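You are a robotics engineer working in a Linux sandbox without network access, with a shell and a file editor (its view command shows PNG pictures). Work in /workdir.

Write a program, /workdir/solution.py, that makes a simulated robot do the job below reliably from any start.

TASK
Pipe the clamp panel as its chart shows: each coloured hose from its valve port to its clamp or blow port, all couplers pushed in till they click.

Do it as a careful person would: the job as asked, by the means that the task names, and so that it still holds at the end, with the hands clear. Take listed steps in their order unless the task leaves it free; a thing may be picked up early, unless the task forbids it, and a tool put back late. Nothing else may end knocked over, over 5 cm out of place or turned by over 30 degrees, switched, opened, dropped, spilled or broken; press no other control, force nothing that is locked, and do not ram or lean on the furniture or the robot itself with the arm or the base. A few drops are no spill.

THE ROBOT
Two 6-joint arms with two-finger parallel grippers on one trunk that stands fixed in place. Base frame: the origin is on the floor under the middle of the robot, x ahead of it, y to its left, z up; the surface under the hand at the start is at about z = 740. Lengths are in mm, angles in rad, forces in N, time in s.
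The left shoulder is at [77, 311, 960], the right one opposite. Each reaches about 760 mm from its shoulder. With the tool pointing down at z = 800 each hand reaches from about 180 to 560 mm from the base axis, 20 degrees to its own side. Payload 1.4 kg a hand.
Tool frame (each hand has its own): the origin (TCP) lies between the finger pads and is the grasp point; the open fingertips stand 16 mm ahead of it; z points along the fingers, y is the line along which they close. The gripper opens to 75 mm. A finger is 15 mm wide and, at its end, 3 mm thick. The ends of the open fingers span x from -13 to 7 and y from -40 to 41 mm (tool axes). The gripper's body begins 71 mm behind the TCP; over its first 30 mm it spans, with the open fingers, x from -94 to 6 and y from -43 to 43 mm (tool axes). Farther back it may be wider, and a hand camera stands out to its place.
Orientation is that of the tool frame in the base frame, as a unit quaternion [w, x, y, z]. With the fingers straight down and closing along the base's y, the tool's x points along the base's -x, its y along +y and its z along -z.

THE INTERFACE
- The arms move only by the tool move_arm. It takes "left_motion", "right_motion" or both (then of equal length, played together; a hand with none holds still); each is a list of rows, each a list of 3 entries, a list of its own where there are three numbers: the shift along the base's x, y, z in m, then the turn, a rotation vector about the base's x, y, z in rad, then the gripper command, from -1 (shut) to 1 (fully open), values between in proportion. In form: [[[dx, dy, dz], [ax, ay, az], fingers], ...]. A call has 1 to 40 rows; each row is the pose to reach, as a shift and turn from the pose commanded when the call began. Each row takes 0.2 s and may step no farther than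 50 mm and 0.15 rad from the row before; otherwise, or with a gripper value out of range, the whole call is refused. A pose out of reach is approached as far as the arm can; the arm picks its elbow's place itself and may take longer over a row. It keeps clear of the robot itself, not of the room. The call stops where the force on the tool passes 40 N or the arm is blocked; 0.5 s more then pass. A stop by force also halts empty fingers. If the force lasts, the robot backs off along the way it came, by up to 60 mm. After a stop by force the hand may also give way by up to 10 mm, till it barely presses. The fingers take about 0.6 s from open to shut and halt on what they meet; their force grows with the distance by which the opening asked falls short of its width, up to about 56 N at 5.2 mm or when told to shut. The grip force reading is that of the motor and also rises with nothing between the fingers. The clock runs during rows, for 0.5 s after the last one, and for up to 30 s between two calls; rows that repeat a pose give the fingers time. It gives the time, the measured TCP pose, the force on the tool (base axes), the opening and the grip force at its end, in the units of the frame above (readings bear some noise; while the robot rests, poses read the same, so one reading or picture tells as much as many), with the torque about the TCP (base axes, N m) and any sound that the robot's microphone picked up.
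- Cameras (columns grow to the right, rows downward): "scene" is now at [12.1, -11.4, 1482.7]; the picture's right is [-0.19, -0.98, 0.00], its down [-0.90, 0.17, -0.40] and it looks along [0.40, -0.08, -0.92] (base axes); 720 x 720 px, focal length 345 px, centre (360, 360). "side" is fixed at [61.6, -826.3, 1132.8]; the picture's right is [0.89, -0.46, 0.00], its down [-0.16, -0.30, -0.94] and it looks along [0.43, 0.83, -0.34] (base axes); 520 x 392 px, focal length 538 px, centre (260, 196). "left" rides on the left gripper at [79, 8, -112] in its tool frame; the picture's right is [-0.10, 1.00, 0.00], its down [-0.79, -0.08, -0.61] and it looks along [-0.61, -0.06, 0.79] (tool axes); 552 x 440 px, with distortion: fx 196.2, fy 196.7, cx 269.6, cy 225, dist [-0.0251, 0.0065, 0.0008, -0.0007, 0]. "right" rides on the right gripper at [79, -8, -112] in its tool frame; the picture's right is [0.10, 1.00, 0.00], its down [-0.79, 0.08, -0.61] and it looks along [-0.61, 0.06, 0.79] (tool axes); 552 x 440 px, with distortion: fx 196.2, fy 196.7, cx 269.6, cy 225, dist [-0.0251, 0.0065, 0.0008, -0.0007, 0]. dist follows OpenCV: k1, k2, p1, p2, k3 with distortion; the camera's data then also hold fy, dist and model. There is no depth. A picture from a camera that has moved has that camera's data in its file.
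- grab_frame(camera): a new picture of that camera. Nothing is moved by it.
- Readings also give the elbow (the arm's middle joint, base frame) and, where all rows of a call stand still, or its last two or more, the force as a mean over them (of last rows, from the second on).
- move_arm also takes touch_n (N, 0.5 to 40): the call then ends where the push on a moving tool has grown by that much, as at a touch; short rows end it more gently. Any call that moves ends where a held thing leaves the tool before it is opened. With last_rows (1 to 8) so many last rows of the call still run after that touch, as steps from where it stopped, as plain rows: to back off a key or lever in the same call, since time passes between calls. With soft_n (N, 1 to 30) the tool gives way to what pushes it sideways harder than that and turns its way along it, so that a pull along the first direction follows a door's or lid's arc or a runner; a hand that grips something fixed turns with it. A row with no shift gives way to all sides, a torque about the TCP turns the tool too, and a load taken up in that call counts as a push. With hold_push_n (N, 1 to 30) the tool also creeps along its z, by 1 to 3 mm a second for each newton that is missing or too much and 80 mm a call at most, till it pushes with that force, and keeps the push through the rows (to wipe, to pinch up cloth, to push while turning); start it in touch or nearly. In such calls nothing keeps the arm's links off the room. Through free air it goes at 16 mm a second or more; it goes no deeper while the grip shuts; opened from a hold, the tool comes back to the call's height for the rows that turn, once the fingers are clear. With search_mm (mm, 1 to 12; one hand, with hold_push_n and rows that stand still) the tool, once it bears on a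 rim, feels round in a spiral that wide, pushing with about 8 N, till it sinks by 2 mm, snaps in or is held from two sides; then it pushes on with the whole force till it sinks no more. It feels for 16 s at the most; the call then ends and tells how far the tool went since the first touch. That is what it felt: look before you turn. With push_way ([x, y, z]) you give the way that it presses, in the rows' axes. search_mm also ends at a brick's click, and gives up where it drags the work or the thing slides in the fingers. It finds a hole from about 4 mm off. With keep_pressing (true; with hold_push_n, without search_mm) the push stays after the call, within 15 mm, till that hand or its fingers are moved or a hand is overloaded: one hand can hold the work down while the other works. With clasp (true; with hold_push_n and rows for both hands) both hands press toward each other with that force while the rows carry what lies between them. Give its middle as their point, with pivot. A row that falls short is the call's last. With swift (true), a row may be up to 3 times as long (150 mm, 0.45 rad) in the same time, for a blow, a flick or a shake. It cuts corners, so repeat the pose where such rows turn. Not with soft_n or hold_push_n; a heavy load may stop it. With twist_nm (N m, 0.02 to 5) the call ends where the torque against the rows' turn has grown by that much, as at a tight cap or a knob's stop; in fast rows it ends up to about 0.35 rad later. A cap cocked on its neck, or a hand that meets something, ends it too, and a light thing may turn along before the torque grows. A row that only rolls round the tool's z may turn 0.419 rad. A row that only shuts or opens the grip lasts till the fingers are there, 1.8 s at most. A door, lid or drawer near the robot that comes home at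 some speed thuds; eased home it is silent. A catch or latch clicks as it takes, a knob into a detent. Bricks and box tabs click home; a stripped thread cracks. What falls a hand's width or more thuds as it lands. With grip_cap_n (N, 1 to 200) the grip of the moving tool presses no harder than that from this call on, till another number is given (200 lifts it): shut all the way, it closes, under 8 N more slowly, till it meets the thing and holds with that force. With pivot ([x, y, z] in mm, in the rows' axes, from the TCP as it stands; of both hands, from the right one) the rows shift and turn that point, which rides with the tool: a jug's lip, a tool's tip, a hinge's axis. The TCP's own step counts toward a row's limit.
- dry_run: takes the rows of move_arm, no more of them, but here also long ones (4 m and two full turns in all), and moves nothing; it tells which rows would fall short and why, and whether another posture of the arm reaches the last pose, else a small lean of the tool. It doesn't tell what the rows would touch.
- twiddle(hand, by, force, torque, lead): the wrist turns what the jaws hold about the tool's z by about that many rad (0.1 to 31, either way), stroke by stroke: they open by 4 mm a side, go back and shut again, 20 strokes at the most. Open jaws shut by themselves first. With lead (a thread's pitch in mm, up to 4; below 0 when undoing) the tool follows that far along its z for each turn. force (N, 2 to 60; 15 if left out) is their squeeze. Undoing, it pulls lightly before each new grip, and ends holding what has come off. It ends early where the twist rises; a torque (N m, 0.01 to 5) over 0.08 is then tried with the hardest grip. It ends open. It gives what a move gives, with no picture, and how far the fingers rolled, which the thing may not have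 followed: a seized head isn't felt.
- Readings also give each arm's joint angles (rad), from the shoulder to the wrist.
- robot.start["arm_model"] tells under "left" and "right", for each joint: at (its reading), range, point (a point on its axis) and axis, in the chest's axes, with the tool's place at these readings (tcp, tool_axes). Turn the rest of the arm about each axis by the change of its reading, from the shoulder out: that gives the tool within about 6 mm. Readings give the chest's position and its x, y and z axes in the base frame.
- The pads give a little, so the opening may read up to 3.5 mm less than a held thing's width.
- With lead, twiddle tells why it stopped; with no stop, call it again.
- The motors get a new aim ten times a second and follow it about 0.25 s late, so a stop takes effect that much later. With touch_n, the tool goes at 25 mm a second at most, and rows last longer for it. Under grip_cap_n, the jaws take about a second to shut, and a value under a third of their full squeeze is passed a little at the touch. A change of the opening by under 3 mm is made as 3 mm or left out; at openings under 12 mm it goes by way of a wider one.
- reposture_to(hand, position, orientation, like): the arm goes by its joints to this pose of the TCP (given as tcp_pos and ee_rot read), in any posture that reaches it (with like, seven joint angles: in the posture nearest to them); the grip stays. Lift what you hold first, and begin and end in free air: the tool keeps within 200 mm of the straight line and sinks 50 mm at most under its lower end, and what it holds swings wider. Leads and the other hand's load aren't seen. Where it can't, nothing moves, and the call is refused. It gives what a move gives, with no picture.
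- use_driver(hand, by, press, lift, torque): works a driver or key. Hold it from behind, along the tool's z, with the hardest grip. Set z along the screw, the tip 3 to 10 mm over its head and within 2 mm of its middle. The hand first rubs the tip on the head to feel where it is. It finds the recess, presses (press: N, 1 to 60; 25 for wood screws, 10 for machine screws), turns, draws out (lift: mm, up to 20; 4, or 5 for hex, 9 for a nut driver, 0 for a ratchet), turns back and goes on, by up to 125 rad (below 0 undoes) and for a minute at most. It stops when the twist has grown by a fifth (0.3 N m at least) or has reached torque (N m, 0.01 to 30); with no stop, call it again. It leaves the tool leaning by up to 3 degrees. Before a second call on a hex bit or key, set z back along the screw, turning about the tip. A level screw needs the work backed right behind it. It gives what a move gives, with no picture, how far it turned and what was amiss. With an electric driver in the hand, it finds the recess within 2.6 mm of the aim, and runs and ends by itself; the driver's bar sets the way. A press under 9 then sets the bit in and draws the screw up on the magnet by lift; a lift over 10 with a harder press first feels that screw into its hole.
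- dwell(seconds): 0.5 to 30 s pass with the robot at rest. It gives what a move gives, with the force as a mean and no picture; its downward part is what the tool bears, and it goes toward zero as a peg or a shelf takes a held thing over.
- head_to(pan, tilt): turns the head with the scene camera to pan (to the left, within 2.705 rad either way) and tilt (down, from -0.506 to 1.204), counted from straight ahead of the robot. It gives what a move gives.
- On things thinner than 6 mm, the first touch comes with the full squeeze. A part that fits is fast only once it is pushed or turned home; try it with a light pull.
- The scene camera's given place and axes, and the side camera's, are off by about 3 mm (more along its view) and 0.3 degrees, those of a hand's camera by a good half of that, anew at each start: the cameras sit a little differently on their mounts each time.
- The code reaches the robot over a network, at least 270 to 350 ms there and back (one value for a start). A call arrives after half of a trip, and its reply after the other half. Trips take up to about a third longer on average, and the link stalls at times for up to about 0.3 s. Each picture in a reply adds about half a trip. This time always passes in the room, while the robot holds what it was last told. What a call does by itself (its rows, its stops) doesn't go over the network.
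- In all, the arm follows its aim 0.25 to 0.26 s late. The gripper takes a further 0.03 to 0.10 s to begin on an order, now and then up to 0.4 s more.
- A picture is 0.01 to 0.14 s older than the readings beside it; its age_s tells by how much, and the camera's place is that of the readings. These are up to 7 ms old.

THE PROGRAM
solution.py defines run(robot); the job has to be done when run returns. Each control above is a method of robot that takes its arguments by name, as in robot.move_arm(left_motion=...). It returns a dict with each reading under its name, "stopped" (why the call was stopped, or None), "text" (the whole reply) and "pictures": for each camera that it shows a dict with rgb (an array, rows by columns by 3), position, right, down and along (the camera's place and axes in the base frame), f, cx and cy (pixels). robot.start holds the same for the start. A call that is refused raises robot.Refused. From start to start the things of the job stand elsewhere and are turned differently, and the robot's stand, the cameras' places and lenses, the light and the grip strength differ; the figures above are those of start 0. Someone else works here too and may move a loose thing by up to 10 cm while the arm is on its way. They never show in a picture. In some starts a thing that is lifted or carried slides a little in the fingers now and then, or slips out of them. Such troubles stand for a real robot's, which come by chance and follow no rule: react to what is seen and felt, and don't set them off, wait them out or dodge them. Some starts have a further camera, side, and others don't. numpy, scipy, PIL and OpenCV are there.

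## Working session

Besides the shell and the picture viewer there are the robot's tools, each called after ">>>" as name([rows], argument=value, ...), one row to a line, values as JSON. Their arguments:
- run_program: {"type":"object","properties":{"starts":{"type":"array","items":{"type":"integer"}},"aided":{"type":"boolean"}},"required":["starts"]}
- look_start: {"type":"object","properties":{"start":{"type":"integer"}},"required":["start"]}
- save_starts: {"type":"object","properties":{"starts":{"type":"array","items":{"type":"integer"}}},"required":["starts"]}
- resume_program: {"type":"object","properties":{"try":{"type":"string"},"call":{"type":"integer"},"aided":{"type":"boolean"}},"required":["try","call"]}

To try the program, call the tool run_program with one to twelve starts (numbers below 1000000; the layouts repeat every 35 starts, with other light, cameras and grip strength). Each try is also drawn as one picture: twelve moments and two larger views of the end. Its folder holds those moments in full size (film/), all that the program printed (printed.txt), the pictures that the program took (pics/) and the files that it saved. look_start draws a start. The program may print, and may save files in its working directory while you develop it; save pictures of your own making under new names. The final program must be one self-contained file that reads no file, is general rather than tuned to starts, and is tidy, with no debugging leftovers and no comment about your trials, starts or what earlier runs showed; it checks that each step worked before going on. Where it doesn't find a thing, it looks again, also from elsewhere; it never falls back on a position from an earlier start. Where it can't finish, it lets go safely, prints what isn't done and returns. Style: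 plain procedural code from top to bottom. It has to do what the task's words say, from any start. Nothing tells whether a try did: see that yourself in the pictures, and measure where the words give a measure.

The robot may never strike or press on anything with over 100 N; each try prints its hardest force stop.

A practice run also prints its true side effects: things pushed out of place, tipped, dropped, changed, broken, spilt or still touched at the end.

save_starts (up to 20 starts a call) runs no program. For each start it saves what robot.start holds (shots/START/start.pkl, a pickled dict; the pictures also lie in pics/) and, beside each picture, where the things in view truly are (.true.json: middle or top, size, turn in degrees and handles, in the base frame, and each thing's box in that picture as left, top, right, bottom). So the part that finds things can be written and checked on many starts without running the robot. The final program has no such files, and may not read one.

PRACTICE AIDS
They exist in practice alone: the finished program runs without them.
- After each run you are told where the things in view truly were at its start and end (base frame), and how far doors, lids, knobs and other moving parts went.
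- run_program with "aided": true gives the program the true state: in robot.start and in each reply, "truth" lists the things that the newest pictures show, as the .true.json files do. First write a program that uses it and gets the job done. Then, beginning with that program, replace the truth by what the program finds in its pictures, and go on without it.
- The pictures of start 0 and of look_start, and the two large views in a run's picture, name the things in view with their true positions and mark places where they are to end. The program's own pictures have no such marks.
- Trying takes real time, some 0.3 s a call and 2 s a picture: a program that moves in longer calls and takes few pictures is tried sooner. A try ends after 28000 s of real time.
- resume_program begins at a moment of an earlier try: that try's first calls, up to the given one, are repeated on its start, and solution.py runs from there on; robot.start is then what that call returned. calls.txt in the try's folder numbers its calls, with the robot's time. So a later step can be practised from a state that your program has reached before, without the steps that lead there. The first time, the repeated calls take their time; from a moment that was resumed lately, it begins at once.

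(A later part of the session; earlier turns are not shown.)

```bash
cd /workdir; cat src/f_see.py
```

```text
# ---------------------------------------------------------------- finding couplers in pictures

COLOURS = ("red", "blue", "yellow", "green", "black")
# Hue and least saturation; brass looks like the yellow hose.
TINTS = {"red": (2, 0.3), "blue": (217, 0.26), "yellow": (42, 0.4), "green": (130, 0.2)}
STEEL, BRASS, RUBBER = range(3)
MIDDLE, COLLAR_TOP, SLEEVE, RADIUS = 18.0, 18.6, 29.0, 7.8
# Spots on a coupler's edges: the part inside, the distance from the tip, the radius, the angle round
# from the camera's side, which way is outward (0 sideways, 1 toward the hose, -1 toward the tip), weight.
EDGES = np.array(
    [(STEEL, z, 3.7, angle, 0, 0.7) for z in (2, 4.5, 9, 11.5) for angle in (-90, 90)] + [(STEEL, 0.5, 3.0, 0, -1, 0.7)]
    + [(BRASS, z, RADIUS, angle, 0, 2.0) for z in (15, 17) for angle in (-90, 90)]
    + [(part, z, RADIUS, angle, way, 1.0) for part, z, way in ((BRASS, 13.5, -1), (BRASS, COLLAR_TOP, 1), (RUBBER, COLLAR_TOP, -1))
       for angle in (-50, -32, -12, 12, 32, 50)]
    + [(RUBBER, z, RADIUS, angle, 0, 1.0) for z in (21, 24, 27, 30, 33, 36) for angle in (-90, 90)]
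    + [(RUBBER, 38.8, RADIUS, angle, 1, 1.0) for angle in (-56, 56)]
    + [(RUBBER, z, radius, angle, 0, 0.8) for z, radius in ((44.5, 4.4), (50, 3.0), (56, 3.0)) for angle in (-90, 90)])
# Spots inside it: the part, the distance from the tip, the angle round from the camera's side.
INSIDE = np.array([(BRASS, 16, angle) for angle in (-50, -30, -10, 10, 30, 50)]
                  + [(RUBBER, z, angle) for z in (22, 28, 34) for angle in (-40, 0, 40)])
# In the panel's frame: where couplers are sought, the valves' black coils, and places from which a hand looks.
WORK_AREA = ((-260, -480, 0), (218, 520, 120))
COIL_ROW = ((78, -120, 0), (135, 120, 120))
LOOKOUTS = [(20, 275, 255, -75, 3), (30, 350, 240, -70, -5), (20, 130, 270, -70, 0)]
# How far out from its port the middle of a hose is, while its other end stands on the table.
ARCH_RADIUS = 85.0


def ramp(values, zero, one):
    return np.clip((values - zero) / (one - zero), 0, 1)


def likeness(rgb, colour):
    """How much each pixel looks like a colour, from 0 to 1."""
    hue, saturation, value = cv2.split(cv2.cvtColor(rgb, cv2.COLOR_RGB2HSV))
    saturation = saturation * value / (value + 6)
    if colour == "steel":
        return ramp(value, 15, 45) * ramp(saturation, 0.6, 0.35)
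    if colour == "black":
        return ramp(value, 125, 45) * ramp(saturation, 0.42, 0.18)
    middle, least = TINTS[colour]
    return ramp(abs((hue - middle + 180) % 360 - 180), 30, 14) * ramp(saturation, least, least + 0.3)


def tinted(view, colour, target=None):
    """The view with the layers that a coupler of one colour near a target is matched against."""
    rgb = cv2.GaussianBlur(view["rgb"], (0, 0), 0.5)
    seen = 1 - hidden_pixels(view, target).astype(np.float32)
    seen[[0, -1]] = seen[:, [0, -1]] = 0
    brass = likeness(rgb, "yellow")
    brass = np.maximum(brass, ramp(rgb[..., 0], 150, 220) * ramp(warmth(rgb), 0.04, 0.15) * cv2.dilate(brass, np.ones((7, 7))))
    return dict(view, shades=np.sqrt(rgb + 4), parts=np.dstack([likeness(rgb, "steel"), brass, likeness(rgb, colour), seen]),
                trust=np.array([1.0, 1.0, 0.5 if colour == "black" else 1.0]))


def coupler_pixels(view, guesses, z, front, side):
    """For each guess of a coupler's middle and axis, the pixels of spots so far from its tip, toward the camera and aside."""
    middles, axes = guesses[:, :3], unit(guesses[:, 3:])
    sides = unit(np.cross(axes, view["pose"][0] - middles))
    frames = np.stack([axes, np.cross(sides, axes), sides, middles - view["pose"][0]], 1) @ view["pose"][1] @ view["matrix"].T
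    points = np.stack(np.broadcast_arrays(np.subtract(z, MIDDLE), front, side, 1), -1).astype(np.float32) @ frames.astype(np.float32)
    return points[..., :2] / np.maximum(points[..., 2:], 5)


def close_scores(view, guesses):
    """How well the edges and colours in a view fit each guess: about 0.2 to 0.6 for a true one."""
    part, z, radius, angle, way, weight = EDGES.T
    on_far_rim = way * (z != COLLAR_TOP) * dot(guesses[:, 3:], view["pose"][0] - guesses[:, :3])[:, None] > 0
    edges = coupler_pixels(view, guesses, z, np.where(on_far_rim, -radius, radius) * np.cos(angle * DEGREE), radius * np.sin(angle * DEGREE))
    along = unit(np.diff(coupler_pixels(view, guesses, (10, 30), 0, 0), axis=1))
    across = unit(np.diff(coupler_pixels(view, guesses, MIDDLE, 0, (-7, 7)), axis=1))
    outward = times(way, along) + times((way == 0) * np.sign(angle), across)
    inner, outer = sample(view["parts"], edges - 1.6 * outward), sample(view["parts"], edges + 1.1 * outward)
    contrast = length(sample(view["shades"], edges - 0.9 * outward) - sample(view["shades"], edges + 0.9 * outward))
    own = (slice(None), np.arange(len(EDGES)), part.astype(int))
    marks = (inner[own] * (0.35 * (1 - outer[own]) + 0.9 * contrast / (contrast + 3)) - 0.2) * inner[..., 3] * outer[..., 3]
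    weight = weight * view["trust"][own[2]]
    part, z, angle = INSIDE.T
    inside = sample(view["parts"], coupler_pixels(view, guesses, z, RADIUS * np.cos(angle * DEGREE), RADIUS * np.sin(angle * DEGREE)))
    filling = (inside[:, np.arange(len(INSIDE)), part] - 0.6) * inside[..., 3]
    return (marks @ weight + filling @ view["trust"][part]) / weight.sum()


def far_scores(view, guesses):
    """How much each guess looks like the thick end of a thin hose, from 0 to about 1."""
    def bars(z, radius, offset):
        sides = offset[..., None] + (-radius - 4, -0.45 * radius, 0.45 * radius, radius + 4)
        tints = sample(view["slim"], coupler_pixels(view, guesses, np.broadcast_to(z[:, None], sides.shape).ravel(), 0, sides.ravel()))
        left, inner, other, right = np.moveaxis(tints.reshape(-1, *sides.shape), -1, 0)
        return np.maximum(np.minimum(inner, other) - 0.7 * np.maximum(left, right) - 0.3 * np.minimum(left, right), 0).mean(-1).max(-1)

    runs = np.arange(6, 60, 9.0)
    sleeve = bars(np.array([22.0, 28.0, 34.0]), 8.5, np.zeros((1, 3)))
    hose = bars(44 + runs, 2.0, np.outer(np.linspace(-1, 1, 9) ** 3 + np.linspace(-1, 1, 9), runs ** 2 / 280))
    beyond = sample(view["slim"], coupler_pixels(view, guesses, (2, 7, 2, 7, -5), 0, (-6, -6, 6, 6, 0))).mean(1)
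    collar = sample(view["parts"], coupler_pixels(view, guesses, 16, 6.5, (-4, 0, 4)))[..., BRASS].mean(1)
    return sleeve ** 0.6 * (hose + 0.02) ** 0.6 * (1 - beyond) * (1 + 0.4 * collar)


def best_fits(view, guesses, rate, count):
    """Improve the best distinct guesses by random steps. Returns them and their scores, best first.

    rate(trials, origins) scores trials, given the guesses that they began as.
    """
    scores = np.concatenate([rate(some, some) for some in np.array_split(guesses, len(guesses) // 2000 + 1)])
    chosen = []
    while len(chosen) < count and scores.max() > -np.inf:
        chosen.append(guesses[scores.argmax()])
        aside = np.cross(guesses[:, :3] - chosen[-1][:3], unit(chosen[-1][:3] - view["pose"][0]))
        scores[(length(aside) < 5) & (length(guesses[:, 3:] - chosen[-1][3:]) < 0.5)] = -np.inf
    fits, origins = np.array(chosen), np.repeat(chosen, 40, 0)
    for size in np.geomspace(2.0, 0.2, 12):
        steps = RANDOM.normal(0, size, (len(fits), 40, 6)) * (1, 1, 1, 0.06, 0.06, 0.06)
        steps[..., :3] += times(RANDOM.normal(0, 2 * size, steps.shape[:2]), unit(fits[:, None, :3] - view["pose"][0]))
        steps[:, 0] = 0
        trials = (fits[:, None] + steps).reshape(-1, 6)
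        trials[:, 3:] = unit(trials[:, 3:])
        scores = rate(trials, origins).reshape(-1, 40)
        fits = trials.reshape(-1, 40, 6)[np.arange(len(fits)), scores.argmax(1)]
    order = np.argsort(-scores.max(1))
    return fits[order], scores.max(1)[order]


def as_guess(coupler):
    return np.r_[to_base(coupler, MIDDLE * UP), coupler[1][:, 2]]


def as_coupler(guess):
    return coupler_pose(guess[:3] - MIDDLE * unit(guess[3:]), guess[3:])


def spread_of(place, tilt, way=np.zeros(3)):
    """The covariance of a guess that is so unsure in place and tilt, and besides along one way."""
    return np.diag(np.repeat((place, tilt), 3)) ** 2 + np.pad(np.outer(way, way), (0, 3))


def refine(views, guess, spread, noises, least):
    """Fit a coupler in each view and join what they tell; noises says by how many mm each view may be off.

    Returns the better guess, its covariance and each view's score.
    """
    sightings, scores = {}, np.zeros(len(views))

    def joined():
        doubt = np.linalg.inv(np.linalg.inv(spread) + sum(weight for _, weight in sightings.values()))
        return guess + doubt @ sum((weight @ (fit - guess) for fit, weight in sightings.values()), np.zeros(6)), doubt

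    for k in 2 * list(range(len(views))):
        sightings.pop(k, None)
        expected, doubt = joined()
        root = np.linalg.cholesky(doubt + spread_of(1.5 + noises[k], 0.03))
        whiten = np.linalg.inv(root)
        guesses = expected + RANDOM.normal(size=(2500, 6)) @ root.T * RANDOM.uniform(0.4, 1.7, (2500, 1))
        fits, marks = best_fits(views[k], guesses, lambda trials, _: close_scores(views[k], trials) - 0.005 * length((trials - expected) @ whiten.T) ** 2, 5)
        scores[k] = marks[0]
        if marks[0] > least:
            sight = unit(fits[0, :3] - views[k]["pose"][0])
            side = unit(np.cross(sight, fits[0, 3:]))
            rows = np.array([np.r_[side / noises[k], 0, 0, 0], np.r_[np.cross(side, sight) / (noises[k] + 0.4), 0, 0, 0],
                             np.r_[0, 0, 0, side * min(100 * marks[0], 35)]])
            sightings[k] = fits[0], rows.T @ rows
    return *joined(), scores


def slimmed(view, colour, distance):
    """The view with one more layer: what has this colour and, at this distance, is no wider than a coupler."""
    view = tinted(view, colour)
    rubber, seen = view["parts"][..., RUBBER], view["parts"][..., 3]
    disc = cv2.getStructuringElement(cv2.MORPH_ELLIPSE, (int(30 * view["matrix"][0, 0] / distance) | 1,) * 2)
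    if colour == "black":
        shade = view["shades"].max(2)
        slim = np.sqrt(rubber) * ramp(cv2.morphologyEx(shade, cv2.MORPH_CLOSE, disc) / shade, 1.08, 1.4)
    else:
        slim = np.sqrt(cv2.morphologyEx(rubber, cv2.MORPH_TOPHAT, disc))
    thick = ramp(cv2.GaussianBlur(slim * seen, (0, 0), len(disc) / 10), 0.35, 0.8).astype(float) + 1e-9
    return dict(view, slim=slim * seen, chance=thick.ravel() / thick.sum())


def sleeve_of(guesses):
    return guesses[..., :3] + (SLEEVE - MIDDLE) * guesses[..., 3:]


def search(views, lodge):
    """The likeliest couplers anywhere in some views, best first, each with its score in every view.

    lodge(eye, rays) gives places and axes that sleeves on these rays might have.
    """
    def guesses_on(view, sights):
        sleeves, axes = lodge(view["pose"][0], sights)
        return np.c_[sleeves - (SLEEVE - MIDDLE) * axes, axes][:12000]

    def rating(some):
        return lambda trials, origins: (sum(far_scores(view, trials) for view in some)
                                        - 0.01 * length((trials - origins) / np.repeat((5.0, 0.2), 3)) ** 2)

    leads = []
    for view in views:
        rows, cols = np.unravel_index(RANDOM.choice(view["slim"].size, 60000, p=view["chance"]), view["slim"].shape)
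        guesses = guesses_on(view, rays(view, np.c_[cols, rows]))
        if len(guesses):
            fits = best_fits(view, guesses, rating([view]), 20)[0][:10]
            leads += [fits, guesses_on(view, np.tile(unit(sleeve_of(fits) - view["pose"][0]), (1000, 1)))]
    found = []
    for fit in best_fits(views[0], np.concatenate(leads), rating(views), 20)[0] if leads else ():
        if all(length(np.cross(sleeve_of(fit - other), unit(other[:3] - view["pose"][0]))) > 15 for other, _ in found for view in views):
            found.append((fit, np.array([far_scores(view, fit[None])[0] for view in views])))
    return found


def rested(guess, reach):
    """The coupler of a guess, laid flat on the table if its sleeve is no farther than reach above it."""
    if (guess[2] + np.array([-4.0, 20.0]) * guess[5]).max() < TABLE_Z + RADIUS + reach:
        guess = np.r_[guess[:2], TABLE_Z + RADIUS, guess[3:5], 0.0]
    return as_coupler(guess)


def arch_from(plugged, side, views):
    """The middle of a hose that arches from a plugged coupler to one side and the way that it runs on there, or None."""
    outs = side * RANDOM.uniform(10, 205, 20000) * DEGREE
    guesses = np.c_[plugged[0] + ARCH_RADIUS * level(outs) + times(RANDOM.uniform(25, 105, len(outs)), UP),
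                    unit(level(RANDOM.normal(outs, 0.25)) + times(RANDOM.uniform(-0.8, 0.1, len(outs)), UP))]
    runs, sides = combinations(MIDDLE + np.linspace(-32, 32, 9), (-7, -1.5, 1.5, 7))

    def ridge(view, trials):
        left, inner, other, right = sample(view["slim"], coupler_pixels(view, trials, runs, 0, sides)).reshape(-1, 9, 4).T
        return np.sqrt(np.maximum((inner + other) / 2 - np.maximum(left, right), 0)).mean(0)

    def rate(trials, _):
        out = (trials[:, :3] - plugged[0]) * (1, 1, 0)
        return (np.mean([ridge(view, trials) for view in views], 0) - 0.002 * (length(out) - ARCH_RADIUS) ** 2
                - 0.2 * length(trials[:, 3:] - unit(unit(out) - 0.35 * UP)) ** 2 - 5e-5 * (trials[:, 2] - plugged[0][2] - 60) ** 2)

    fits, scores = best_fits(views[0], guesses, rate, 10)
    log("   arch", fits[0, :3], np.degrees([bearing(fits[0, :3] - plugged[0]), bearing(fits[0, 3:]), np.arcsin(fits[0, 5])]).round(), [int(100 * ridge(view, fits[:1])[0]) for view in views], (100 * scores[0]).round(), (100 * scores[length(fits[:, :3] - fits[0, :3]) > 15][:1]).round())  # DEV
    return (fits[0, :3], fits[0, 3:]) if sum(ridge(view, fits[:1])[0] > 0.35 for view in views) > 1 else None


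def from_above(views, colour):
    return [slimmed(view, colour, 0.85 * (view["pose"][0][2] - TABLE_Z)) for view in views]


def find_arch(job, hand, colour):
    """Find the middle of a hose that is plugged at one end, and note where its other end should stand."""
    park(job, hand)
    views = [look(job, "scene")]
    for place in ((20, 90, 215, -70, 5), (30, 150, 215, -60, 10), (60, 40, 225, -10, 0)):
        travel(job, hand, pose_by_panel(job, hand, *place))
        views.append(look(job, hand))
        arch = arch_from(job["ends"][colour][0], SIDE[hand], from_above(views, colour))
        log("   true", [t["centre"] for t in DEV.get("now") or [] if t["name"] == colour + " air hose"])  # DEV
        if arch:
            job["ends"][colour][1:] = [coupler_pose(np.r_[(arch[0] + 95 * arch[1])[:2], TABLE_Z], UP)]
            return arch
    raise RuntimeError(f"the {colour} hose isn't in sight at its port")


def resting_ends(job, colour, views):
    """The couplers of a hose that rest on the bench: two that lie, or one that stands while the other is plugged."""
    plugged, views = job["ends"][colour][:job["plugged"][colour]], from_above(views, colour)

    def lodge(eye, sights):
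        rises = RANDOM.uniform(0.0, 1.0, len(sights)) ** (0.7 if plugged else 6) * (90 if plugged else 40) * DEGREE
        axes = times(np.cos(rises), level(RANDOM.uniform(-np.pi, np.pi, len(sights)))) + times(np.sin(rises), UP)
        heights = TABLE_Z + 8 + 22 * np.sin(rises) + np.maximum(RANDOM.uniform(-60, 50, len(sights)), 0)
        places = eye + times((heights - eye[2]) / np.minimum(sights[:, 2], -0.05), sights)
        local = to_local(job["panel"], places)
        fit = (box_distance(local, [WORK_AREA]) < 0) & (box_distance(local, [COIL_ROW]) > 0)
        fit &= abs(np.minimum(bench_distance(job, places) - 8, bench_distance(job, places - 27 * axes) - 2)) < 7
        for end in job["ends"][colour][1:] if plugged else ():
            fit &= length((places - end[0])[:, :2]) < 70
        return places[fit], axes[fit]

    found = search(views, lodge)
    log("   found", colour, *[(to_local(job["panel"], f[:3]).round(), (s * 100).round()) for f, s in found[:3]])  # DEV
    return [rested(fit, 8.0) for fit, scores in found if scores.max() > 0.65 or scores.sum() > 0.45 * (len(views) + 0.3)][:2 - len(plugged)]


def survey(job, colour, first=None):
    """Find the couplers that are not plugged. The hands look from more and more places till one hose's are found."""
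    for hand in HANDS:
        park(job, hand)
    views = [look(job, "scene")]
    wanted = 2 - job["plugged"][colour]
    ends = resting_ends(job, colour, views) or job["ends"][colour][job["plugged"][colour]:]
    first = first or ("right" if ends and to_local(job["panel"], ends[0][0])[1] < 0 else "left")
    for count, (hand, place) in enumerate((hand, place) for hand in (first, OTHER[first]) for place in LOOKOUTS):
        travel(job, hand, shifted(pose_by_panel(job, hand, *place), RANDOM.uniform(-12, 12, 3)))
        views.append(look(job, hand))
        ends = resting_ends(job, colour, views)
        if len(ends) == wanted or count == len(LOOKOUTS) - 1:
            park(job, hand)
        if len(ends) == wanted:
            break
    park(job, hand)
    case(job, "survey", colour, views, job["panel"])  # DEV
    for other in COLOURS:
        done = job["plugged"][other]
        if other == colour:
            job["ends"][other][done:] = ends
        elif done < 2:
            job["ends"][other][done:] = resting_ends(job, other, views) or job["ends"][other][done:]
    if not ends:
        raise RuntimeError(f"no free {colour} coupler is in sight")


def hanging_end(job, colour, held, views):
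    """The coupler that hangs from a held one, or None."""
    def lodge(eye, sights):
        places = eye + times(dot(held[0] - 80 * UP - eye, sights) + RANDOM.uniform(-220, 220, len(sights)), sights)
        out, down = length((places - held[0])[:, :2]), held[0][2] - places[:, 2]
        fit = (out < 210) & (down > -50) & (down < 210) & (np.hypot(out, down) > 55) & (dot(places - eye, sights) > 80)
        return places[fit], unit(UP + RANDOM.normal(0, 0.17, (fit.sum(), 3)))

    found = search([slimmed(view, colour, 0.8 * length(held[0] - 80 * UP - view["pose"][0])) for view in views], lodge)
    log("   hanging", colour, *[(to_local(held, f[:3]).round(), (s * 100).round()) for f, s in found[:3]])  # DEV
    return as_coupler(found[0][0]) if found and np.sort(found[0][1])[-2] > 0.35 else None


def find_hanging(job, colour, holder):
    """Find the free end of a hose that a hand holds up, with the head's and both hands' cameras."""
    other = OTHER[holder]
    for x, y, z, heading, lean in ((330, 170, 1100, -70, 60), (400, 210, 1060, -80, 65), (290, 230, 1080, -50, 45)):
        travel(job, other, (np.array([x, y * SIDE[other], z]), tool_axes(heading * SIDE[other] * DEGREE, lean * DEGREE)))
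        job["reply"] = job["robot"].dwell(seconds=1.0)
        views = [look(job, camera) for camera in ("scene", *HANDS)]
        end = hanging_end(job, colour, held_now(job, holder), views)
        case(job, "hang", colour, views, shifted(held_now(job, holder), -150 * UP), holder, end)  # DEV
        if end:
            return end
    raise RuntimeError(f"the {colour} hose's hanging end isn't in sight")


def measure_coupler(job, colour, views, end):
    """A free coupler's pose from near views; the last of them counts most."""
    noises = [2.0] * (len(views) - 1) + [0.5]
    guess, _, scores = refine([tinted(view, colour) for view in views], as_guess(end), spread_of(7.0, 0.2), noises, 0.12)
    case(job, "free", colour, views, end, None, as_coupler(guess), scores)  # DEV
    if scores.min() < 0.12:
        raise RuntimeError(f"the {colour} coupler isn't where it was seen")
    return rested(guess, 3.0 if len(views) == 1 else 0.8)


def anchored(job, view, port):
    """A view that showed too few of the panel's marks, with its camera shifted so that at least one port fits."""
    for place, pixel, fit, _ in () if view["sure"] else match_marks(view, job["panel"], 14):
        peak = length(place - port) < 10 and peak_near(fit, (0, 0), 14)
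        if peak:
            eye = place - length(place - view["pose"][0]) * rays(view, pixel + peak[0])
            return dict(view, pose=(eye, view["pose"][1]), sure=True)
    return view


def measure_held(job, colour, views, held, port):
    """A held coupler's pose near a port, from its own hand's view and a watcher's, and whether each of them told.

    The fingers hide much of it, so its tilt in them is changed much only where it has clearly pivoted.
    """
    views = [anchored(job, tinted(view, colour, to_base(held, SLEEVE * UP)), port) for view in views]
    axes = np.kron(np.eye(2), held[1])
    for pivot in (0.2, 0.05):
        spread = axes @ np.diag([4.5, 1.5, 4.5, pivot, 0.03, 0.001]) ** 2 @ axes.T
        guess, _, scores = refine(views, as_guess(held), spread, [0.5 if view["sure"] else 2.5 for view in views], 0.06)
        if abs(guess[3:] @ held[1][:, 0]) > 0.13:
            break
    tip, axis = as_coupler(guess)[0], unit(guess[3:])
    job["scores"] = scores  # DEV
    return (tip, turn(np.cross(held[1][:, 2], axis)) @ held[1]), [score > 0.06 and view["sure"] for score, view in zip(scores, views)]


def is_seated(colour, views, seat):
    """Whether any of some views shows a coupler of this colour at its seat."""
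    guess, _, scores = refine([tinted(view, colour) for view in views], as_guess(seat), spread_of(1.0, 0.02), [1.0] * len(views), 0.1)
    log("   seated", colour, (100 * scores).round(), guess[:3] - as_guess(seat)[:3])  # DEV
    return scores.max() > 0.1


def read_chart(job, view):
    """The colours that the chart shows for the valve ports and for the clamp ports, each from the left, or None."""
    patch = np.stack(combinations([0], np.arange(-15, 16, 1.5), np.arange(-12, 13, 3)), -1)
    rows = []
    for line_ends in CHART_LINE_ENDS:
        pixels = project(view, to_base(compose(job["panel"], CHART), line_ends[:, None] + patch))
        shares = np.stack([sample(likeness(view["rgb"], colour), pixels).mean(1) for colour in COLOURS], 1)
        ports, picks = linear_sum_assignment(-shares)
        log("chart", picks, shares[ports, picks] * 100)  # DEV
        if shares[ports, picks].min() < 0.06:
            return None
        rows.append([COLOURS[k] for k in picks])
    return rows
```

```bash
cd /workdir; cat src/g_job.py
```

```text
# ---------------------------------------------------------------- handling the hoses

SEATED_DEPTH = 13.7
OPEN_GAP, WIDE_GAP = 30.0, 65.0
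MOST_MISHAPS = 8
# The steps of pushing a coupler home: depth, force, tilt in degrees.
PUSHES = [(3, 1, 0), (7, 8, 0), (10, 14, 0), (12, 18, 0), (12, 21, 0), (12, 21, -6), (12, 21, 6),
          (12, 25, 0), (12, 25, -5), (12, 25, 5), (13, 28, 0), (13, 31, 0)]
# For each valve port from the left: the hand that plugs it, and the bearing at which the hose's other end waits.
FIRST_ENDS = [("left", 115), ("right", 80), ("right", 118), ("right", -115), ("right", -115)]
# The order of work, as valve port and ends to have plugged; it leaves every port free on the side that its hand comes from.
ORDER = [(1, 1), (2, 2), (1, 2), (3, 2), (4, 2), (0, 2)]


def hold_for(slant, wrap, free):
    """A coupler's pose in the tool's frame.

    It slants against the tool's x; the fingertips wrap so far past its axis and leave so much of its tip free.
    """
    axes = turn(times(-np.pi / 2 - slant, LEFT))
    sin, cos = np.sin(slant), np.cos(slant)
    return times(10 * sin + 16 * cos - wrap, axes[..., 0]) - times(free + 16 * sin + 7 * cos, axes[..., 2]), axes


def holding(job, hand, coupler):
    """The tool's pose that puts the held coupler at this pose."""
    return compose(coupler, inverse(job["hold"][hand]))


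def held_now(job, hand):
    return compose(tool_now(job, hand), job["hold"][hand])


def upright(place, heading, tilt=0.0):
    """A coupler's pose with its nipple down, for a hand with this heading; it may tilt away from the hand."""
    return np.asarray(place, float), turn(times(heading, UP)) @ turn(tilt * LEFT)


def grips(job, hand, least=12.0):
    return least < job["reply"][hand + "_finger_gap"] < 16.5


def check_grip(job, hand):
    if not grips(job, hand):
        raise RuntimeError(f"the {hand} hand has lost its coupler")


def stand_off(grasp, hold, distance):
    return shifted(grasp, distance * (grasp[1] @ hold[1]) @ (-1, 0, 0.25))


def plan_grasp(job, hand, colour, end, slant, way, like=None):
    """The best grasp of a coupler from about this way, as its cost, the tool's pose and the hold."""
    rolls, slants, wraps, frees = combinations(np.arange(-180, 180, 7.5) * DEGREE, np.arange(10, 61, 5) * DEGREE,
                                               (7.3, 9.3, 11.8), (17.0, 22.0, 27.0))
    holds = hold_for(slants, wraps, frees)
    rolled = coupler_pose(end[0], end[1][:, 2])[1] @ turn(times(rolls, UP))
    grasps = compose((end[0], rolled), inverse(holds))
    stages = np.stack([joints_to(job, hand, stand_off(grasps, holds, distance)) for distance in (4, 20, 55)], 1)
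    ease = leeway(stages).min(1)
    costs = (abs(slants - slant) / 0.12 - 2 * rolled[:, :, 0] @ way - wraps / 12 + frees / 2 - 8 * np.minimum(ease, 0.25)
             + 0.4 * (stages[:, 0, 4:] ** 2).sum(1))
    if like is not None:
        costs += 4 * length(turn_between(like[1], grasps[1]))
    fingertips = np.stack([to_base(grasps, (x, side * (job["gap"][hand] / 2 + 2), 16)) for x in (7, -10) for side in (-1, 1)])
    costs[(ease < 0.04) | (bench_distance(job, fingertips).min(0) < -1.0)] = np.inf
    best = np.argsort(costs)
    best = np.r_[best[:60], best[60:300:4], best[300:1500:20]]
    room = clearance(job, hand, stages[best].reshape(-1, 6), job["gap"][hand], colour).reshape(-1, 3).min(1)
    costs = np.where(room > 1.0, costs[best] - 0.6 * np.minimum(room, 7.0), np.inf)
    k = best[costs.argmin()]
    return costs.min(), (grasps[0][k], grasps[1][k]), (holds[0][k], holds[1][k])


def take(job, hand, colour, end, slant, way=-UP):
    """Look at a coupler from two sides and grip it by its sleeve."""
    def planned(coupler, like=None):
        cost, *plan = plan_grasp(job, hand, colour, coupler, slant, way, like)
        if cost == np.inf:
            raise RuntimeError(f"the {hand} hand can't get at the {colour} coupler")
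        return plan

    travel(job, hand, viewpoint(job, hand, end, compose(*planned(end))[1][:, 0], -0.9, job["tried"]))
    for _ in range(3):
        views = [look(job, hand)]
        job["tried"].append(views[0]["pose"][0])
        before, end = end, measure_coupler(job, colour, views, end)
        if length(end[0] - before[0]) < 7:
            break
        job["reply"] = job["robot"].dwell(seconds=1.0)
    grasp, hold = planned(end)
    travel(job, hand, stand_off(grasp, hold, 55))
    end = measure_coupler(job, colour, views + [look(job, hand)], end)
    grasp, hold = planned(end, grasp)
    glide(job, hand, stand_off(grasp, hold, 40))
    glide(job, hand, stand_off(grasp, hold, 18))
    job["hold"][hand] = hold
    glide(job, hand, grasp, 0.2)
    set_gap(job, hand, 0.0)
    log("   grip", job["reply"][hand + "_finger_gap"], job["reply"][hand + "_gripper_force"], to_local(held_now(job, hand), to_base(end, 32 * UP)), hold[0], held_now(job, hand)[1][:, 0])  # DEV
    if not grips(job, hand, 13.3):
        let_go(job, hand)
        raise RuntimeError(f"the {hand} hand has missed the {colour} coupler")
    job["tried"].clear()


def pick_up(job, colour):
    """Take a loose hose by one coupler and lift it till it hangs free. Returns the hand that has it."""
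    survey(job, colour)
    plans = [(plan_grasp(job, hand, colour, end, 35 * DEGREE, -UP)[0], hand, k)
             for hand in HANDS for k, end in enumerate(job["ends"][colour])]
    _, hand, k = min(plans)
    take(job, hand, colour, job["ends"][colour][k], 35 * DEGREE)
    job["ends"][colour] = []
    start = held_now(job, hand)
    along = start[1][:, 2]
    middle = np.clip(to_local(job["panel"], start[0] + 110 * along), (-10, -260, 340), (60, 260, 340))
    lifted = holding(job, hand, shifted(start, 70 * UP + 20 * AHEAD))
    high = holding(job, hand, upright(to_base(job["panel"], middle), np.clip(bearing(along), -0.3, 0.3) - 0.2))
    drive(job, {hand: [*straight(job, hand, tool_now(job, hand), lifted), joints_to(job, hand, high)]}, 0.6)
    loosen(job, hand)
    check_grip(job, hand)
    return hand


def hold_up(job, hand, colour):
    """Hold a hose up between the arms and find its free end. Returns where that hangs in the held coupler's frame."""
    job["ends"][colour] = []
    travel(job, hand, holding(job, hand, upright((350, 30 * SIDE[hand], 1080), -30 * DEGREE * SIDE[hand])), 0.6)
    check_grip(job, hand)
    job["ends"][colour] = [held_now(job, hand), find_hanging(job, colour, hand)]
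    return to_local(held_now(job, hand), job["ends"][colour][1][0])


def hand_over(job, giver, colour, bend):
    """The other hand takes the hanging coupler, the hands change heights, and the first lets go.

    A hose keeps the way it was first bent, so it is led off at this angle to the taker's heading.
    """
    taker, side, end = OTHER[giver], SIDE[giver] * DEGREE, job["ends"][colour][1]
    job["gap"][taker] = WIDE_GAP
    take(job, taker, colour, end, 30 * DEGREE, 20 * level(bearing(end[0] - held_now(job, giver)[0]) + (180 - max(bend, 54)) * side))
    log("   az0", np.degrees(bearing(to_local(held_now(job, taker), held_now(job, giver)[0]))))  # DEV
    job["ends"][colour] = []
    place = np.array([450, -20 * SIDE[giver], 0])
    for height, span, other_height, tilt in [(970, 135, 1070, 0), (985, 160, 1025, 10), (1005, 190, 990, 30), (1020, 205, 975, 40), (1030, 135, 935, 0)]:
        poses = {taker: upright(place + height * UP, (125 - bend) * side),
                 giver: upright(place + span * level(125 * side) + other_height * UP, -55 * side, tilt * DEGREE)}
        drive(job, {hand: straight(job, hand, tool_now(job, hand), holding(job, hand, pose)) for hand, pose in poses.items()}, 0.5)
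        log("   station", clearance(job, taker, joints_now(job, taker), 15), *[(held_now(job, h)[0] - poses[h][0]).round() for h in HANDS])  # DEV
        peek(job)  # DEV
    loosen(job, taker)
    check_grip(job, taker)
    let_go(job, giver)
    return taker


def let_go(job, hand):
    """Open the fingers and draw them back off the coupler."""
    back = -held_now(job, hand)[1][:, 0]
    job["hold"][hand] = None
    set_gap(job, hand, OPEN_GAP)
    start = tool_now(job, hand)
    clear = shifted(start, 28 * back + 6 * UP)
    drive(job, {hand: [*straight(job, hand, start, clear), *straight(job, hand, clear, shifted(clear, 15 * back + 50 * UP))]}, 0.35)


def push_lead(hand, joints, tip, force):
    """How far the joints' aims have to lead for a point of the tool to press straight down with this force."""
    return force * levers(hand, joints, tip) / 1000 / JOINT_STIFFNESS


def headings_at(job, hand, colour, port):
    """The headings from which the held coupler might be plugged into a port, and what each costs."""
    headings = np.arange(-130, 131, 4) * DEGREE
    stages = np.stack([joints_to(job, hand, holding(job, hand, upright(port + height * UP - back * level(headings), headings)))
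                       for height, back in ((-SEATED_DEPTH, 0), (-7, 28), (20, 36), (15, 0), (60, 0))], 1)
    room = clearance(job, hand, stages[:, 1:].reshape(-1, 6), OPEN_GAP, colour, other_arm=False).reshape(-1, 4).min(1)
    pushing = stages[:, 0] + push_lead(hand, stages[:, 0], job["hold"][hand][0], 28.0)
    centres, radii = arm_balls(job, hand, pushing, OPEN_GAP)
    ease = np.minimum(leeway(stages).min(1), leeway(pushing) + 0.1)
    costs = (np.interp(room, (-10, 2, 8), (40, 3, 0)) + np.interp(ease, (-0.2, 0.05, 0.25), (60, 2, 0))
             + np.interp((box_distance(centres, ROBOT_BOXES) - radii).min(1), (-30, 5), (8, 0)))
    return headings, costs


def bring_first_end(job, hand, colour, port, hang, direction):
    """Set a hose's hanging end down at this bearing from a port, and carry the held one to just above that port."""
    park(job, OTHER[hand])
    job["ends"][colour] = []
    headings, costs = headings_at(job, hand, colour, port)
    wanted, radius = job["panel"][1] @ level(direction), length(hang[:2])
    outs = level(headings + bearing(hang))
    heading, out = (choices[(costs + 6 * length(outs - wanted)).argmin()] for choices in (headings, outs))
    touch = max(TABLE_Z - hang[2] - port[2], 30)
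    plans = []
    for lead, lag in zip(*combinations((1.0, 0.75, 0.5, 0.25, 0.0), (0.0, 0.1, 0.2, 0.3, 0.4))):
        landing = (radius + 40) * unit(out + lead * (wanted - out))
        aside = landing - radius * level(heading * (1 - lag / 2) + bearing(hang))
        poses = [holding(job, hand, upright(port + reach * aside + height * UP, heading * (1 - part * lag)))
                 for reach, height, part in ((1, touch + 135, 1), (1, touch, 0.5), (0.8, 16, 0.3), (0, 16, 0), (0, 12, 0))]
        route = np.concatenate([straight(job, hand, a, b) for a, b in zip(poses[:1] + poses, poses)])
        worth = min(leeway(route).min() / 0.06, clearance(job, hand, route, 15).min() / 10, 1.0) + 0.1 * lead - 0.05 * lag
        plans.append((worth, poses[0], route, landing))
    _, top, route, landing = max(plans, key=lambda plan: plan[0])
    log("first", np.degrees([heading, bearing(out), bearing(landing)]), costs.min(), _)  # DEV
    travel(job, hand, top, 0.6)
    job["reply"] = job["robot"].dwell(seconds=1.0)
    peek(job)  # DEV
    drive(job, {hand: route}, 0.3)
    peek(job)  # DEV
    loosen(job, hand)
    job["ends"][colour] = [upright(np.r_[(port + landing)[:2], TABLE_Z], 0.0)]
    return heading


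def swing_out(job, hand, colour):
    """Unless a plugged hose arches out to a hand's side, take it lightly by its middle and lead it there.

    It is first led too far and drawn down, or it would spring back.
    """
    port = job["ends"][colour][0][0]

    def posture(angle, radius, height, lean):
        out = job["panel"][1] @ level(angle * SIDE[hand] * DEGREE)
        return joints_to(job, hand, (port + radius * out + height * UP, tool_axes(bearing(-out), lean)))

    for most in (135, 138, 145, 360):
        middle, way = find_arch(job, hand, colour)
        start = (SIDE[hand] * bearing((middle - port) @ job["panel"][1]) / DEGREE + 90) % 360 - 90
        if start < most:
            return
        grasp = (middle - 2 * UP, tool_axes(bearing(-way), 0.0))
        if clearance(job, hand, joints_to(job, hand, grasp), OPEN_GAP, colour)[0] < -3:
            raise RuntimeError(f"the {hand} hand can't get at the {colour} hose")
        travel(job, hand, shifted(grasp, 70 * UP))
        look(job, hand)
        del job["ends"][colour][1:]
        glide(job, hand, grasp)
        set_gap(job, hand, 3.0)
        log("   grip hose", job["reply"][hand + "_finger_gap"], job["reply"][hand + "_gripper_force"], *truly(job))  # DEV
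        if job["reply"][hand + "_gripper_force"] > 0.5:
            lifted = max(grasp[0][2] - port[2], 52) + 18
            stations = [(angle, ARCH_RADIUS, lifted, -0.25) for angle in np.linspace(start, 85, 4)]
            stations += [(85, 103, 38, -0.25), (100, 88, 52, -0.1), (116, ARCH_RADIUS, 52, 0.0)]
            drive(job, {hand: [posture(*station) for station in stations]}, 0.3)
        peek(job)  # DEV
        set_gap(job, hand, OPEN_GAP)
        glide(job, hand, shifted(tool_now(job, hand), 70 * UP))


def bring_second_end(job, hand, colour, port):
    """Lift the held end of a plugged hose over the panel's blocks and carry it to just above a port."""
    headings, costs = headings_at(job, hand, colour, port)
    heading = headings[(costs + 2 * abs(headings + 85 * DEGREE * SIDE[hand])).argmin()]
    log("second", np.degrees(heading), costs[headings == heading])  # DEV
    del job["ends"][colour][1:]
    glide(job, hand, shifted(tool_now(job, hand), max(port[2] + 25 - held_now(job, hand)[0][2], 20) * UP))
    drive(job, {hand: [joints_to(job, hand, holding(job, hand, upright(port + 35 * UP, heading)))]}, 0.4)
    loosen(job, hand)
    glide(job, hand, holding(job, hand, upright(port + 12 * UP, heading)))
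    return heading


def push_home(job, hand, port, heading):
    """Lower the held coupler into a port, press step by step and rock it a little till it clicks. Returns whether it did."""
    lead = solve_joints(hand, job["aim"][hand]) - joints_now(job, hand)
    for depth, force, tilt in PUSHES:
        joints = joints_to(job, hand, holding(job, hand, upright(port - depth * UP, heading, tilt * DEGREE)))
        drive(job, {hand: [joints + lead + push_lead(hand, joints, job["hold"][hand][0], force)]}, 0.25)
        reached = port[2] - held_now(job, hand)[0][2] - 0.3 * force
        clicked = "snap" in str(job["reply"].get("heard"))
        note_push(job, hand, port, (force, tilt), reached)  # DEV
        if clicked or (force > 5 and reached < 2.0) or length(np.array(job["reply"][hand + "_force"])) > 35:
            break
    tip = np.r_[port[:2], port[2] - (SEATED_DEPTH if clicked else reached)]
    drive(job, {hand: [joints_to(job, hand, holding(job, hand, upright(tip, heading, clicked * tilt * DEGREE)))]}, 0.5)
    return clicked or "snap" in str(job["reply"].get("heard"))


def plug(job, hand, colour, port, heading):
    """With the other hand watching, line the held coupler up over a port, push it in and let go."""
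    watcher, eyes = OTHER[hand], []
    hovering = upright(port + 5 * UP, heading)
    job["ends"][colour].insert(job["plugged"][colour], hovering)

    def measured():
        check_grip(job, hand)
        views = [look(job, hand), look(job, watcher)]
        eyes.append(views[1]["pose"][0])
        coupler, told = measure_held(job, colour, views, held_now(job, hand), port)
        case(job, "held", colour, views, held_now(job, hand), hand, coupler, job["scores"], told)  # DEV
        job["hold"][hand] = compose(inverse(tool_now(job, hand)), coupler)
        return coupler[0], all(told)

    for attempt, beyond in enumerate((0, 0, 0, 2.5, -2.5, 0)):
        travel(job, watcher, viewpoint(job, watcher, hovering, level(heading), 0.8, eyes))
        if not measured()[1] and attempt < 2:
            continue
        aim = port + beyond * level(heading)
        for height in (7, 5, 5):
            settle(job, hand, holding(job, hand, upright(aim + height * UP, heading)), 0.8)
            if length((measured()[0] - aim)[:2]) < 1.5 and held_now(job, hand)[1][2, 2] > np.cos(4 * DEGREE):
                break
        settle(job, hand, holding(job, hand, upright(aim + 4 * UP, heading)), 0.8)
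        if not push_home(job, hand, aim, heading):
            glide(job, hand, holding(job, hand, upright(aim + 12 * UP, heading)))
            stays_in = measured()[0][2] < port[2] - SEATED_DEPTH + 2
            if not stays_in:
                continue
        job["ends"][colour][job["plugged"][colour]] = upright(port - SEATED_DEPTH * UP, heading)
        job["plugged"][colour] += 1
        set_gap(job, hand, 22.0)
        park(job, watcher)
        let_go(job, hand)
        return park(job, hand)
    raise RuntimeError(f"the {colour} coupler doesn't click in")


def lay_down(job, hand, colour, direction):
    """Set the held coupler on the table beside the panel and let go; a plugged hose's end goes to this bearing."""
    del job["ends"][colour][job["plugged"][colour]:]
    if job["plugged"][colour]:
        place = to_local(job["panel"], job["ends"][colour][0][0]) * (1, 1, 0) + 185 * level(direction)
        place[1] = SIDE[hand] * max(abs(place[1]), 175)
        poses = [upright(to_base(job["panel"], place + height * UP), -85 * DEGREE * SIDE[hand]) for height in (80, 4)]
        glide(job, hand, shifted(tool_now(job, hand), (poses[0][0][2] - held_now(job, hand)[0][2]) * UP))
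        drive(job, {hand: [joints_to(job, hand, holding(job, hand, poses[0]))]}, 0.4)
    else:
        places = to_base(job["panel"], times(np.arange(200, 310, 10) * SIDE[hand], LEFT))
        place = places[cdist(places[:, 1:], hose_balls(job)[:, 1:3]).min(1).argmax()]
        poses = [upright(place + shift, 0.0, tilt) for shift, tilt in (((70, 0, 260), 0), ((70, 0, 90), 0), ((-30, 0, 6), 0.9))]
        travel(job, hand, holding(job, hand, poses[0]), 0.6)
    for pose in poses[1:]:
        glide(job, hand, holding(job, hand, pose))
    let_go(job, hand)


def pipe_hose(job, colour, plugger, direction):
    """Do the next step for one hose: its first end into the valve port, or its second into the clamp port."""
    port = job["ports"][colour][job["plugged"][colour]]
    inward = direction * SIDE[plugger] > 0
    hand = next((hand for hand in HANDS if job["hold"][hand] is not None), None)
    if job["plugged"][colour] == 0:
        hand = hand or pick_up(job, colour)
        hang = hold_up(job, hand, colour)
        for count in range(3):
            if hand == plugger and (count > 0 or inward == (bearing(hang) * SIDE[hand] < -55 * DEGREE)):
                break
            hand = hand_over(job, hand, colour, 85 if inward and hand != plugger else 25)
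            hang = hold_up(job, hand, colour)
        heading = bring_first_end(job, hand, colour, port, hang, direction * DEGREE)
    else:
        if hand is None:
            hand = "left" if direction > 0 else "right"
            swing_out(job, hand, colour)
            survey(job, colour, hand)
            plugged, end = job["ends"][colour]
            take(job, hand, colour, end, 45 * DEGREE, 2 * level(bearing(plugged[0] - end[0])) - SIDE[hand] * LEFT - 2 * UP)
        heading = bring_second_end(job, hand, colour, port)
    plug(job, hand, colour, port, heading)


def new_job(robot):
    """All that the program knows while it works."""
    start = robot.start
    return {"robot": robot, "reply": start,
            "aim": {hand: read_pose(start, hand) for hand in HANDS}, "gap": dict.fromkeys(HANDS, OPEN_GAP),
            "mount": {hand: compose(inverse(read_pose(start, hand)), make_view(start["pictures"][hand])["pose"]) for hand in HANDS},
            "hold": dict.fromkeys(HANDS), "ends": {colour: [] for colour in COLOURS}, "plugged": dict.fromkeys(COLOURS, 0),
            "tried": []}


def get_ready(job):
    """Clear the view, find the panel, read its chart and calibrate both arms."""
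    job.update(trim=FIRST_TRIM.copy(), doubt=np.diag(FIRST_DOUBT ** 2), head=None)
    drive(job, {hand: [solve_joints(hand, parked(hand))] for hand in HANDS})
    for pan, tilt in ((0.0, 1.15), (0.4, 1.0), (-0.4, 1.0), (0.0, 0.8)):
        job["reply"] = job["robot"].head_to(pan=pan, tilt=tilt)
        view = look(job, "scene")
        job["panel"] = find_panel(view)
        job["chart"] = job["panel"] and read_chart(job, view)
        if job["chart"]:
            break
    else:
        raise RuntimeError("the panel and its chart aren't in sight")
    register(view, job["panel"], np.diag([3.0, 3.0, 5.0, 0.005, 0.005, 0.005]) ** 2)
    job["head"] = view["pose"]
    job["ports"] = {colour: [to_base(job["panel"], ports[row.index(colour)]) for ports, row in zip((VALVE_PORTS, CLAMP_PORTS), job["chart"])]
                    for colour in COLOURS}
    for hand in HANDS:
        calibrate(job, hand)


def recover(job, colour, direction, afresh):
    """After a mishap, free and park the hands; one may keep its coupler, unless the hose is to be taken afresh."""
    for hand in HANDS:
        if job["hold"][hand] is not None and not grips(job, hand):
            let_go(job, hand)
    holders = sorted((hand for hand in HANDS if job["hold"][hand] is not None), key=lambda hand: -held_now(job, hand)[0][2])
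    for hand in holders[1:]:
        let_go(job, hand)
    for hand in sorted(HANDS, key=lambda hand: job["hold"][hand] is not None):
        if afresh and job["hold"][hand] is not None:
            lay_down(job, hand, colour, direction * DEGREE)
        if job["hold"][hand] is None:
            set_gap(job, hand, max(job["gap"][hand], OPEN_GAP))
            park(job, hand)
            job["gap"][hand] = OPEN_GAP


def work_on(job, number, wanted):
    """Plug so many ends of the hose for one valve port, with further tries after mishaps."""
    colour, (plugger, direction) = job["chart"][0][number], FIRST_ENDS[number]
    mishaps = while_holding = 0
    while job["plugged"][colour] < wanted and mishaps < MOST_MISHAPS:
        try:
            pipe_hose(job, colour, plugger, direction)
        except (RuntimeError, job["robot"].Refused) as mishap:
            log("TROUBLE", mishap)  # DEV
            peek(job)  # DEV
            print(f"{colour} hose: {mishap}")
            mishaps += 1
            while_holding = while_holding + 1 if any(grips(job, hand) for hand in HANDS) else 0
            for _ in range(3):
                with suppress(RuntimeError, job["robot"].Refused):
                    recover(job, colour, direction, while_holding > 1 or "click" in str(mishap) or mishaps == MOST_MISHAPS)
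                    break


def look_over(job):
    """See that the plugged couplers still stand in their ports; any other counts as unplugged again."""
    views = [look(job, "scene")]
    for hand in HANDS:
        travel(job, hand, pose_by_panel(job, hand, 0, 50, 205, -85, 25))
        views.append(look(job, hand))
        park(job, hand)
    for colour in COLOURS:
        for k in reversed(range(job["plugged"][colour])):
            if not is_seated(colour, views, job["ends"][colour][k]):
                del job["ends"][colour][k]
                job["ports"][colour].append(job["ports"][colour].pop(k))
                job["plugged"][colour] -= 1


def run(robot):
    job = new_job(robot)
    for _ in range(3):
        try:
            get_ready(job)
            break
        except (RuntimeError, robot.Refused) as mishap:
            print(f"Getting ready: {mishap}")
    else:
        print("Not done: no hose is fitted.")
        return
    for _ in range(2):
        for number, wanted in ORDER:
            work_on(job, number, wanted)
            if job["plugged"][job["chart"][0][number]] < wanted: return  # DEV
        with suppress(RuntimeError, robot.Refused):
            look_over(job)
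        missing = [f"{2 - count} {colour}" for colour, count in job["plugged"].items() if count < 2]
        if not missing:
            break
    for hand in HANDS:
        with suppress(RuntimeError, robot.Refused):
            park(job, hand)
    print(f"Not done: couplers still to plug: {', '.join(missing)}." if missing else "All five hoses are fitted and have clicked in.")
```

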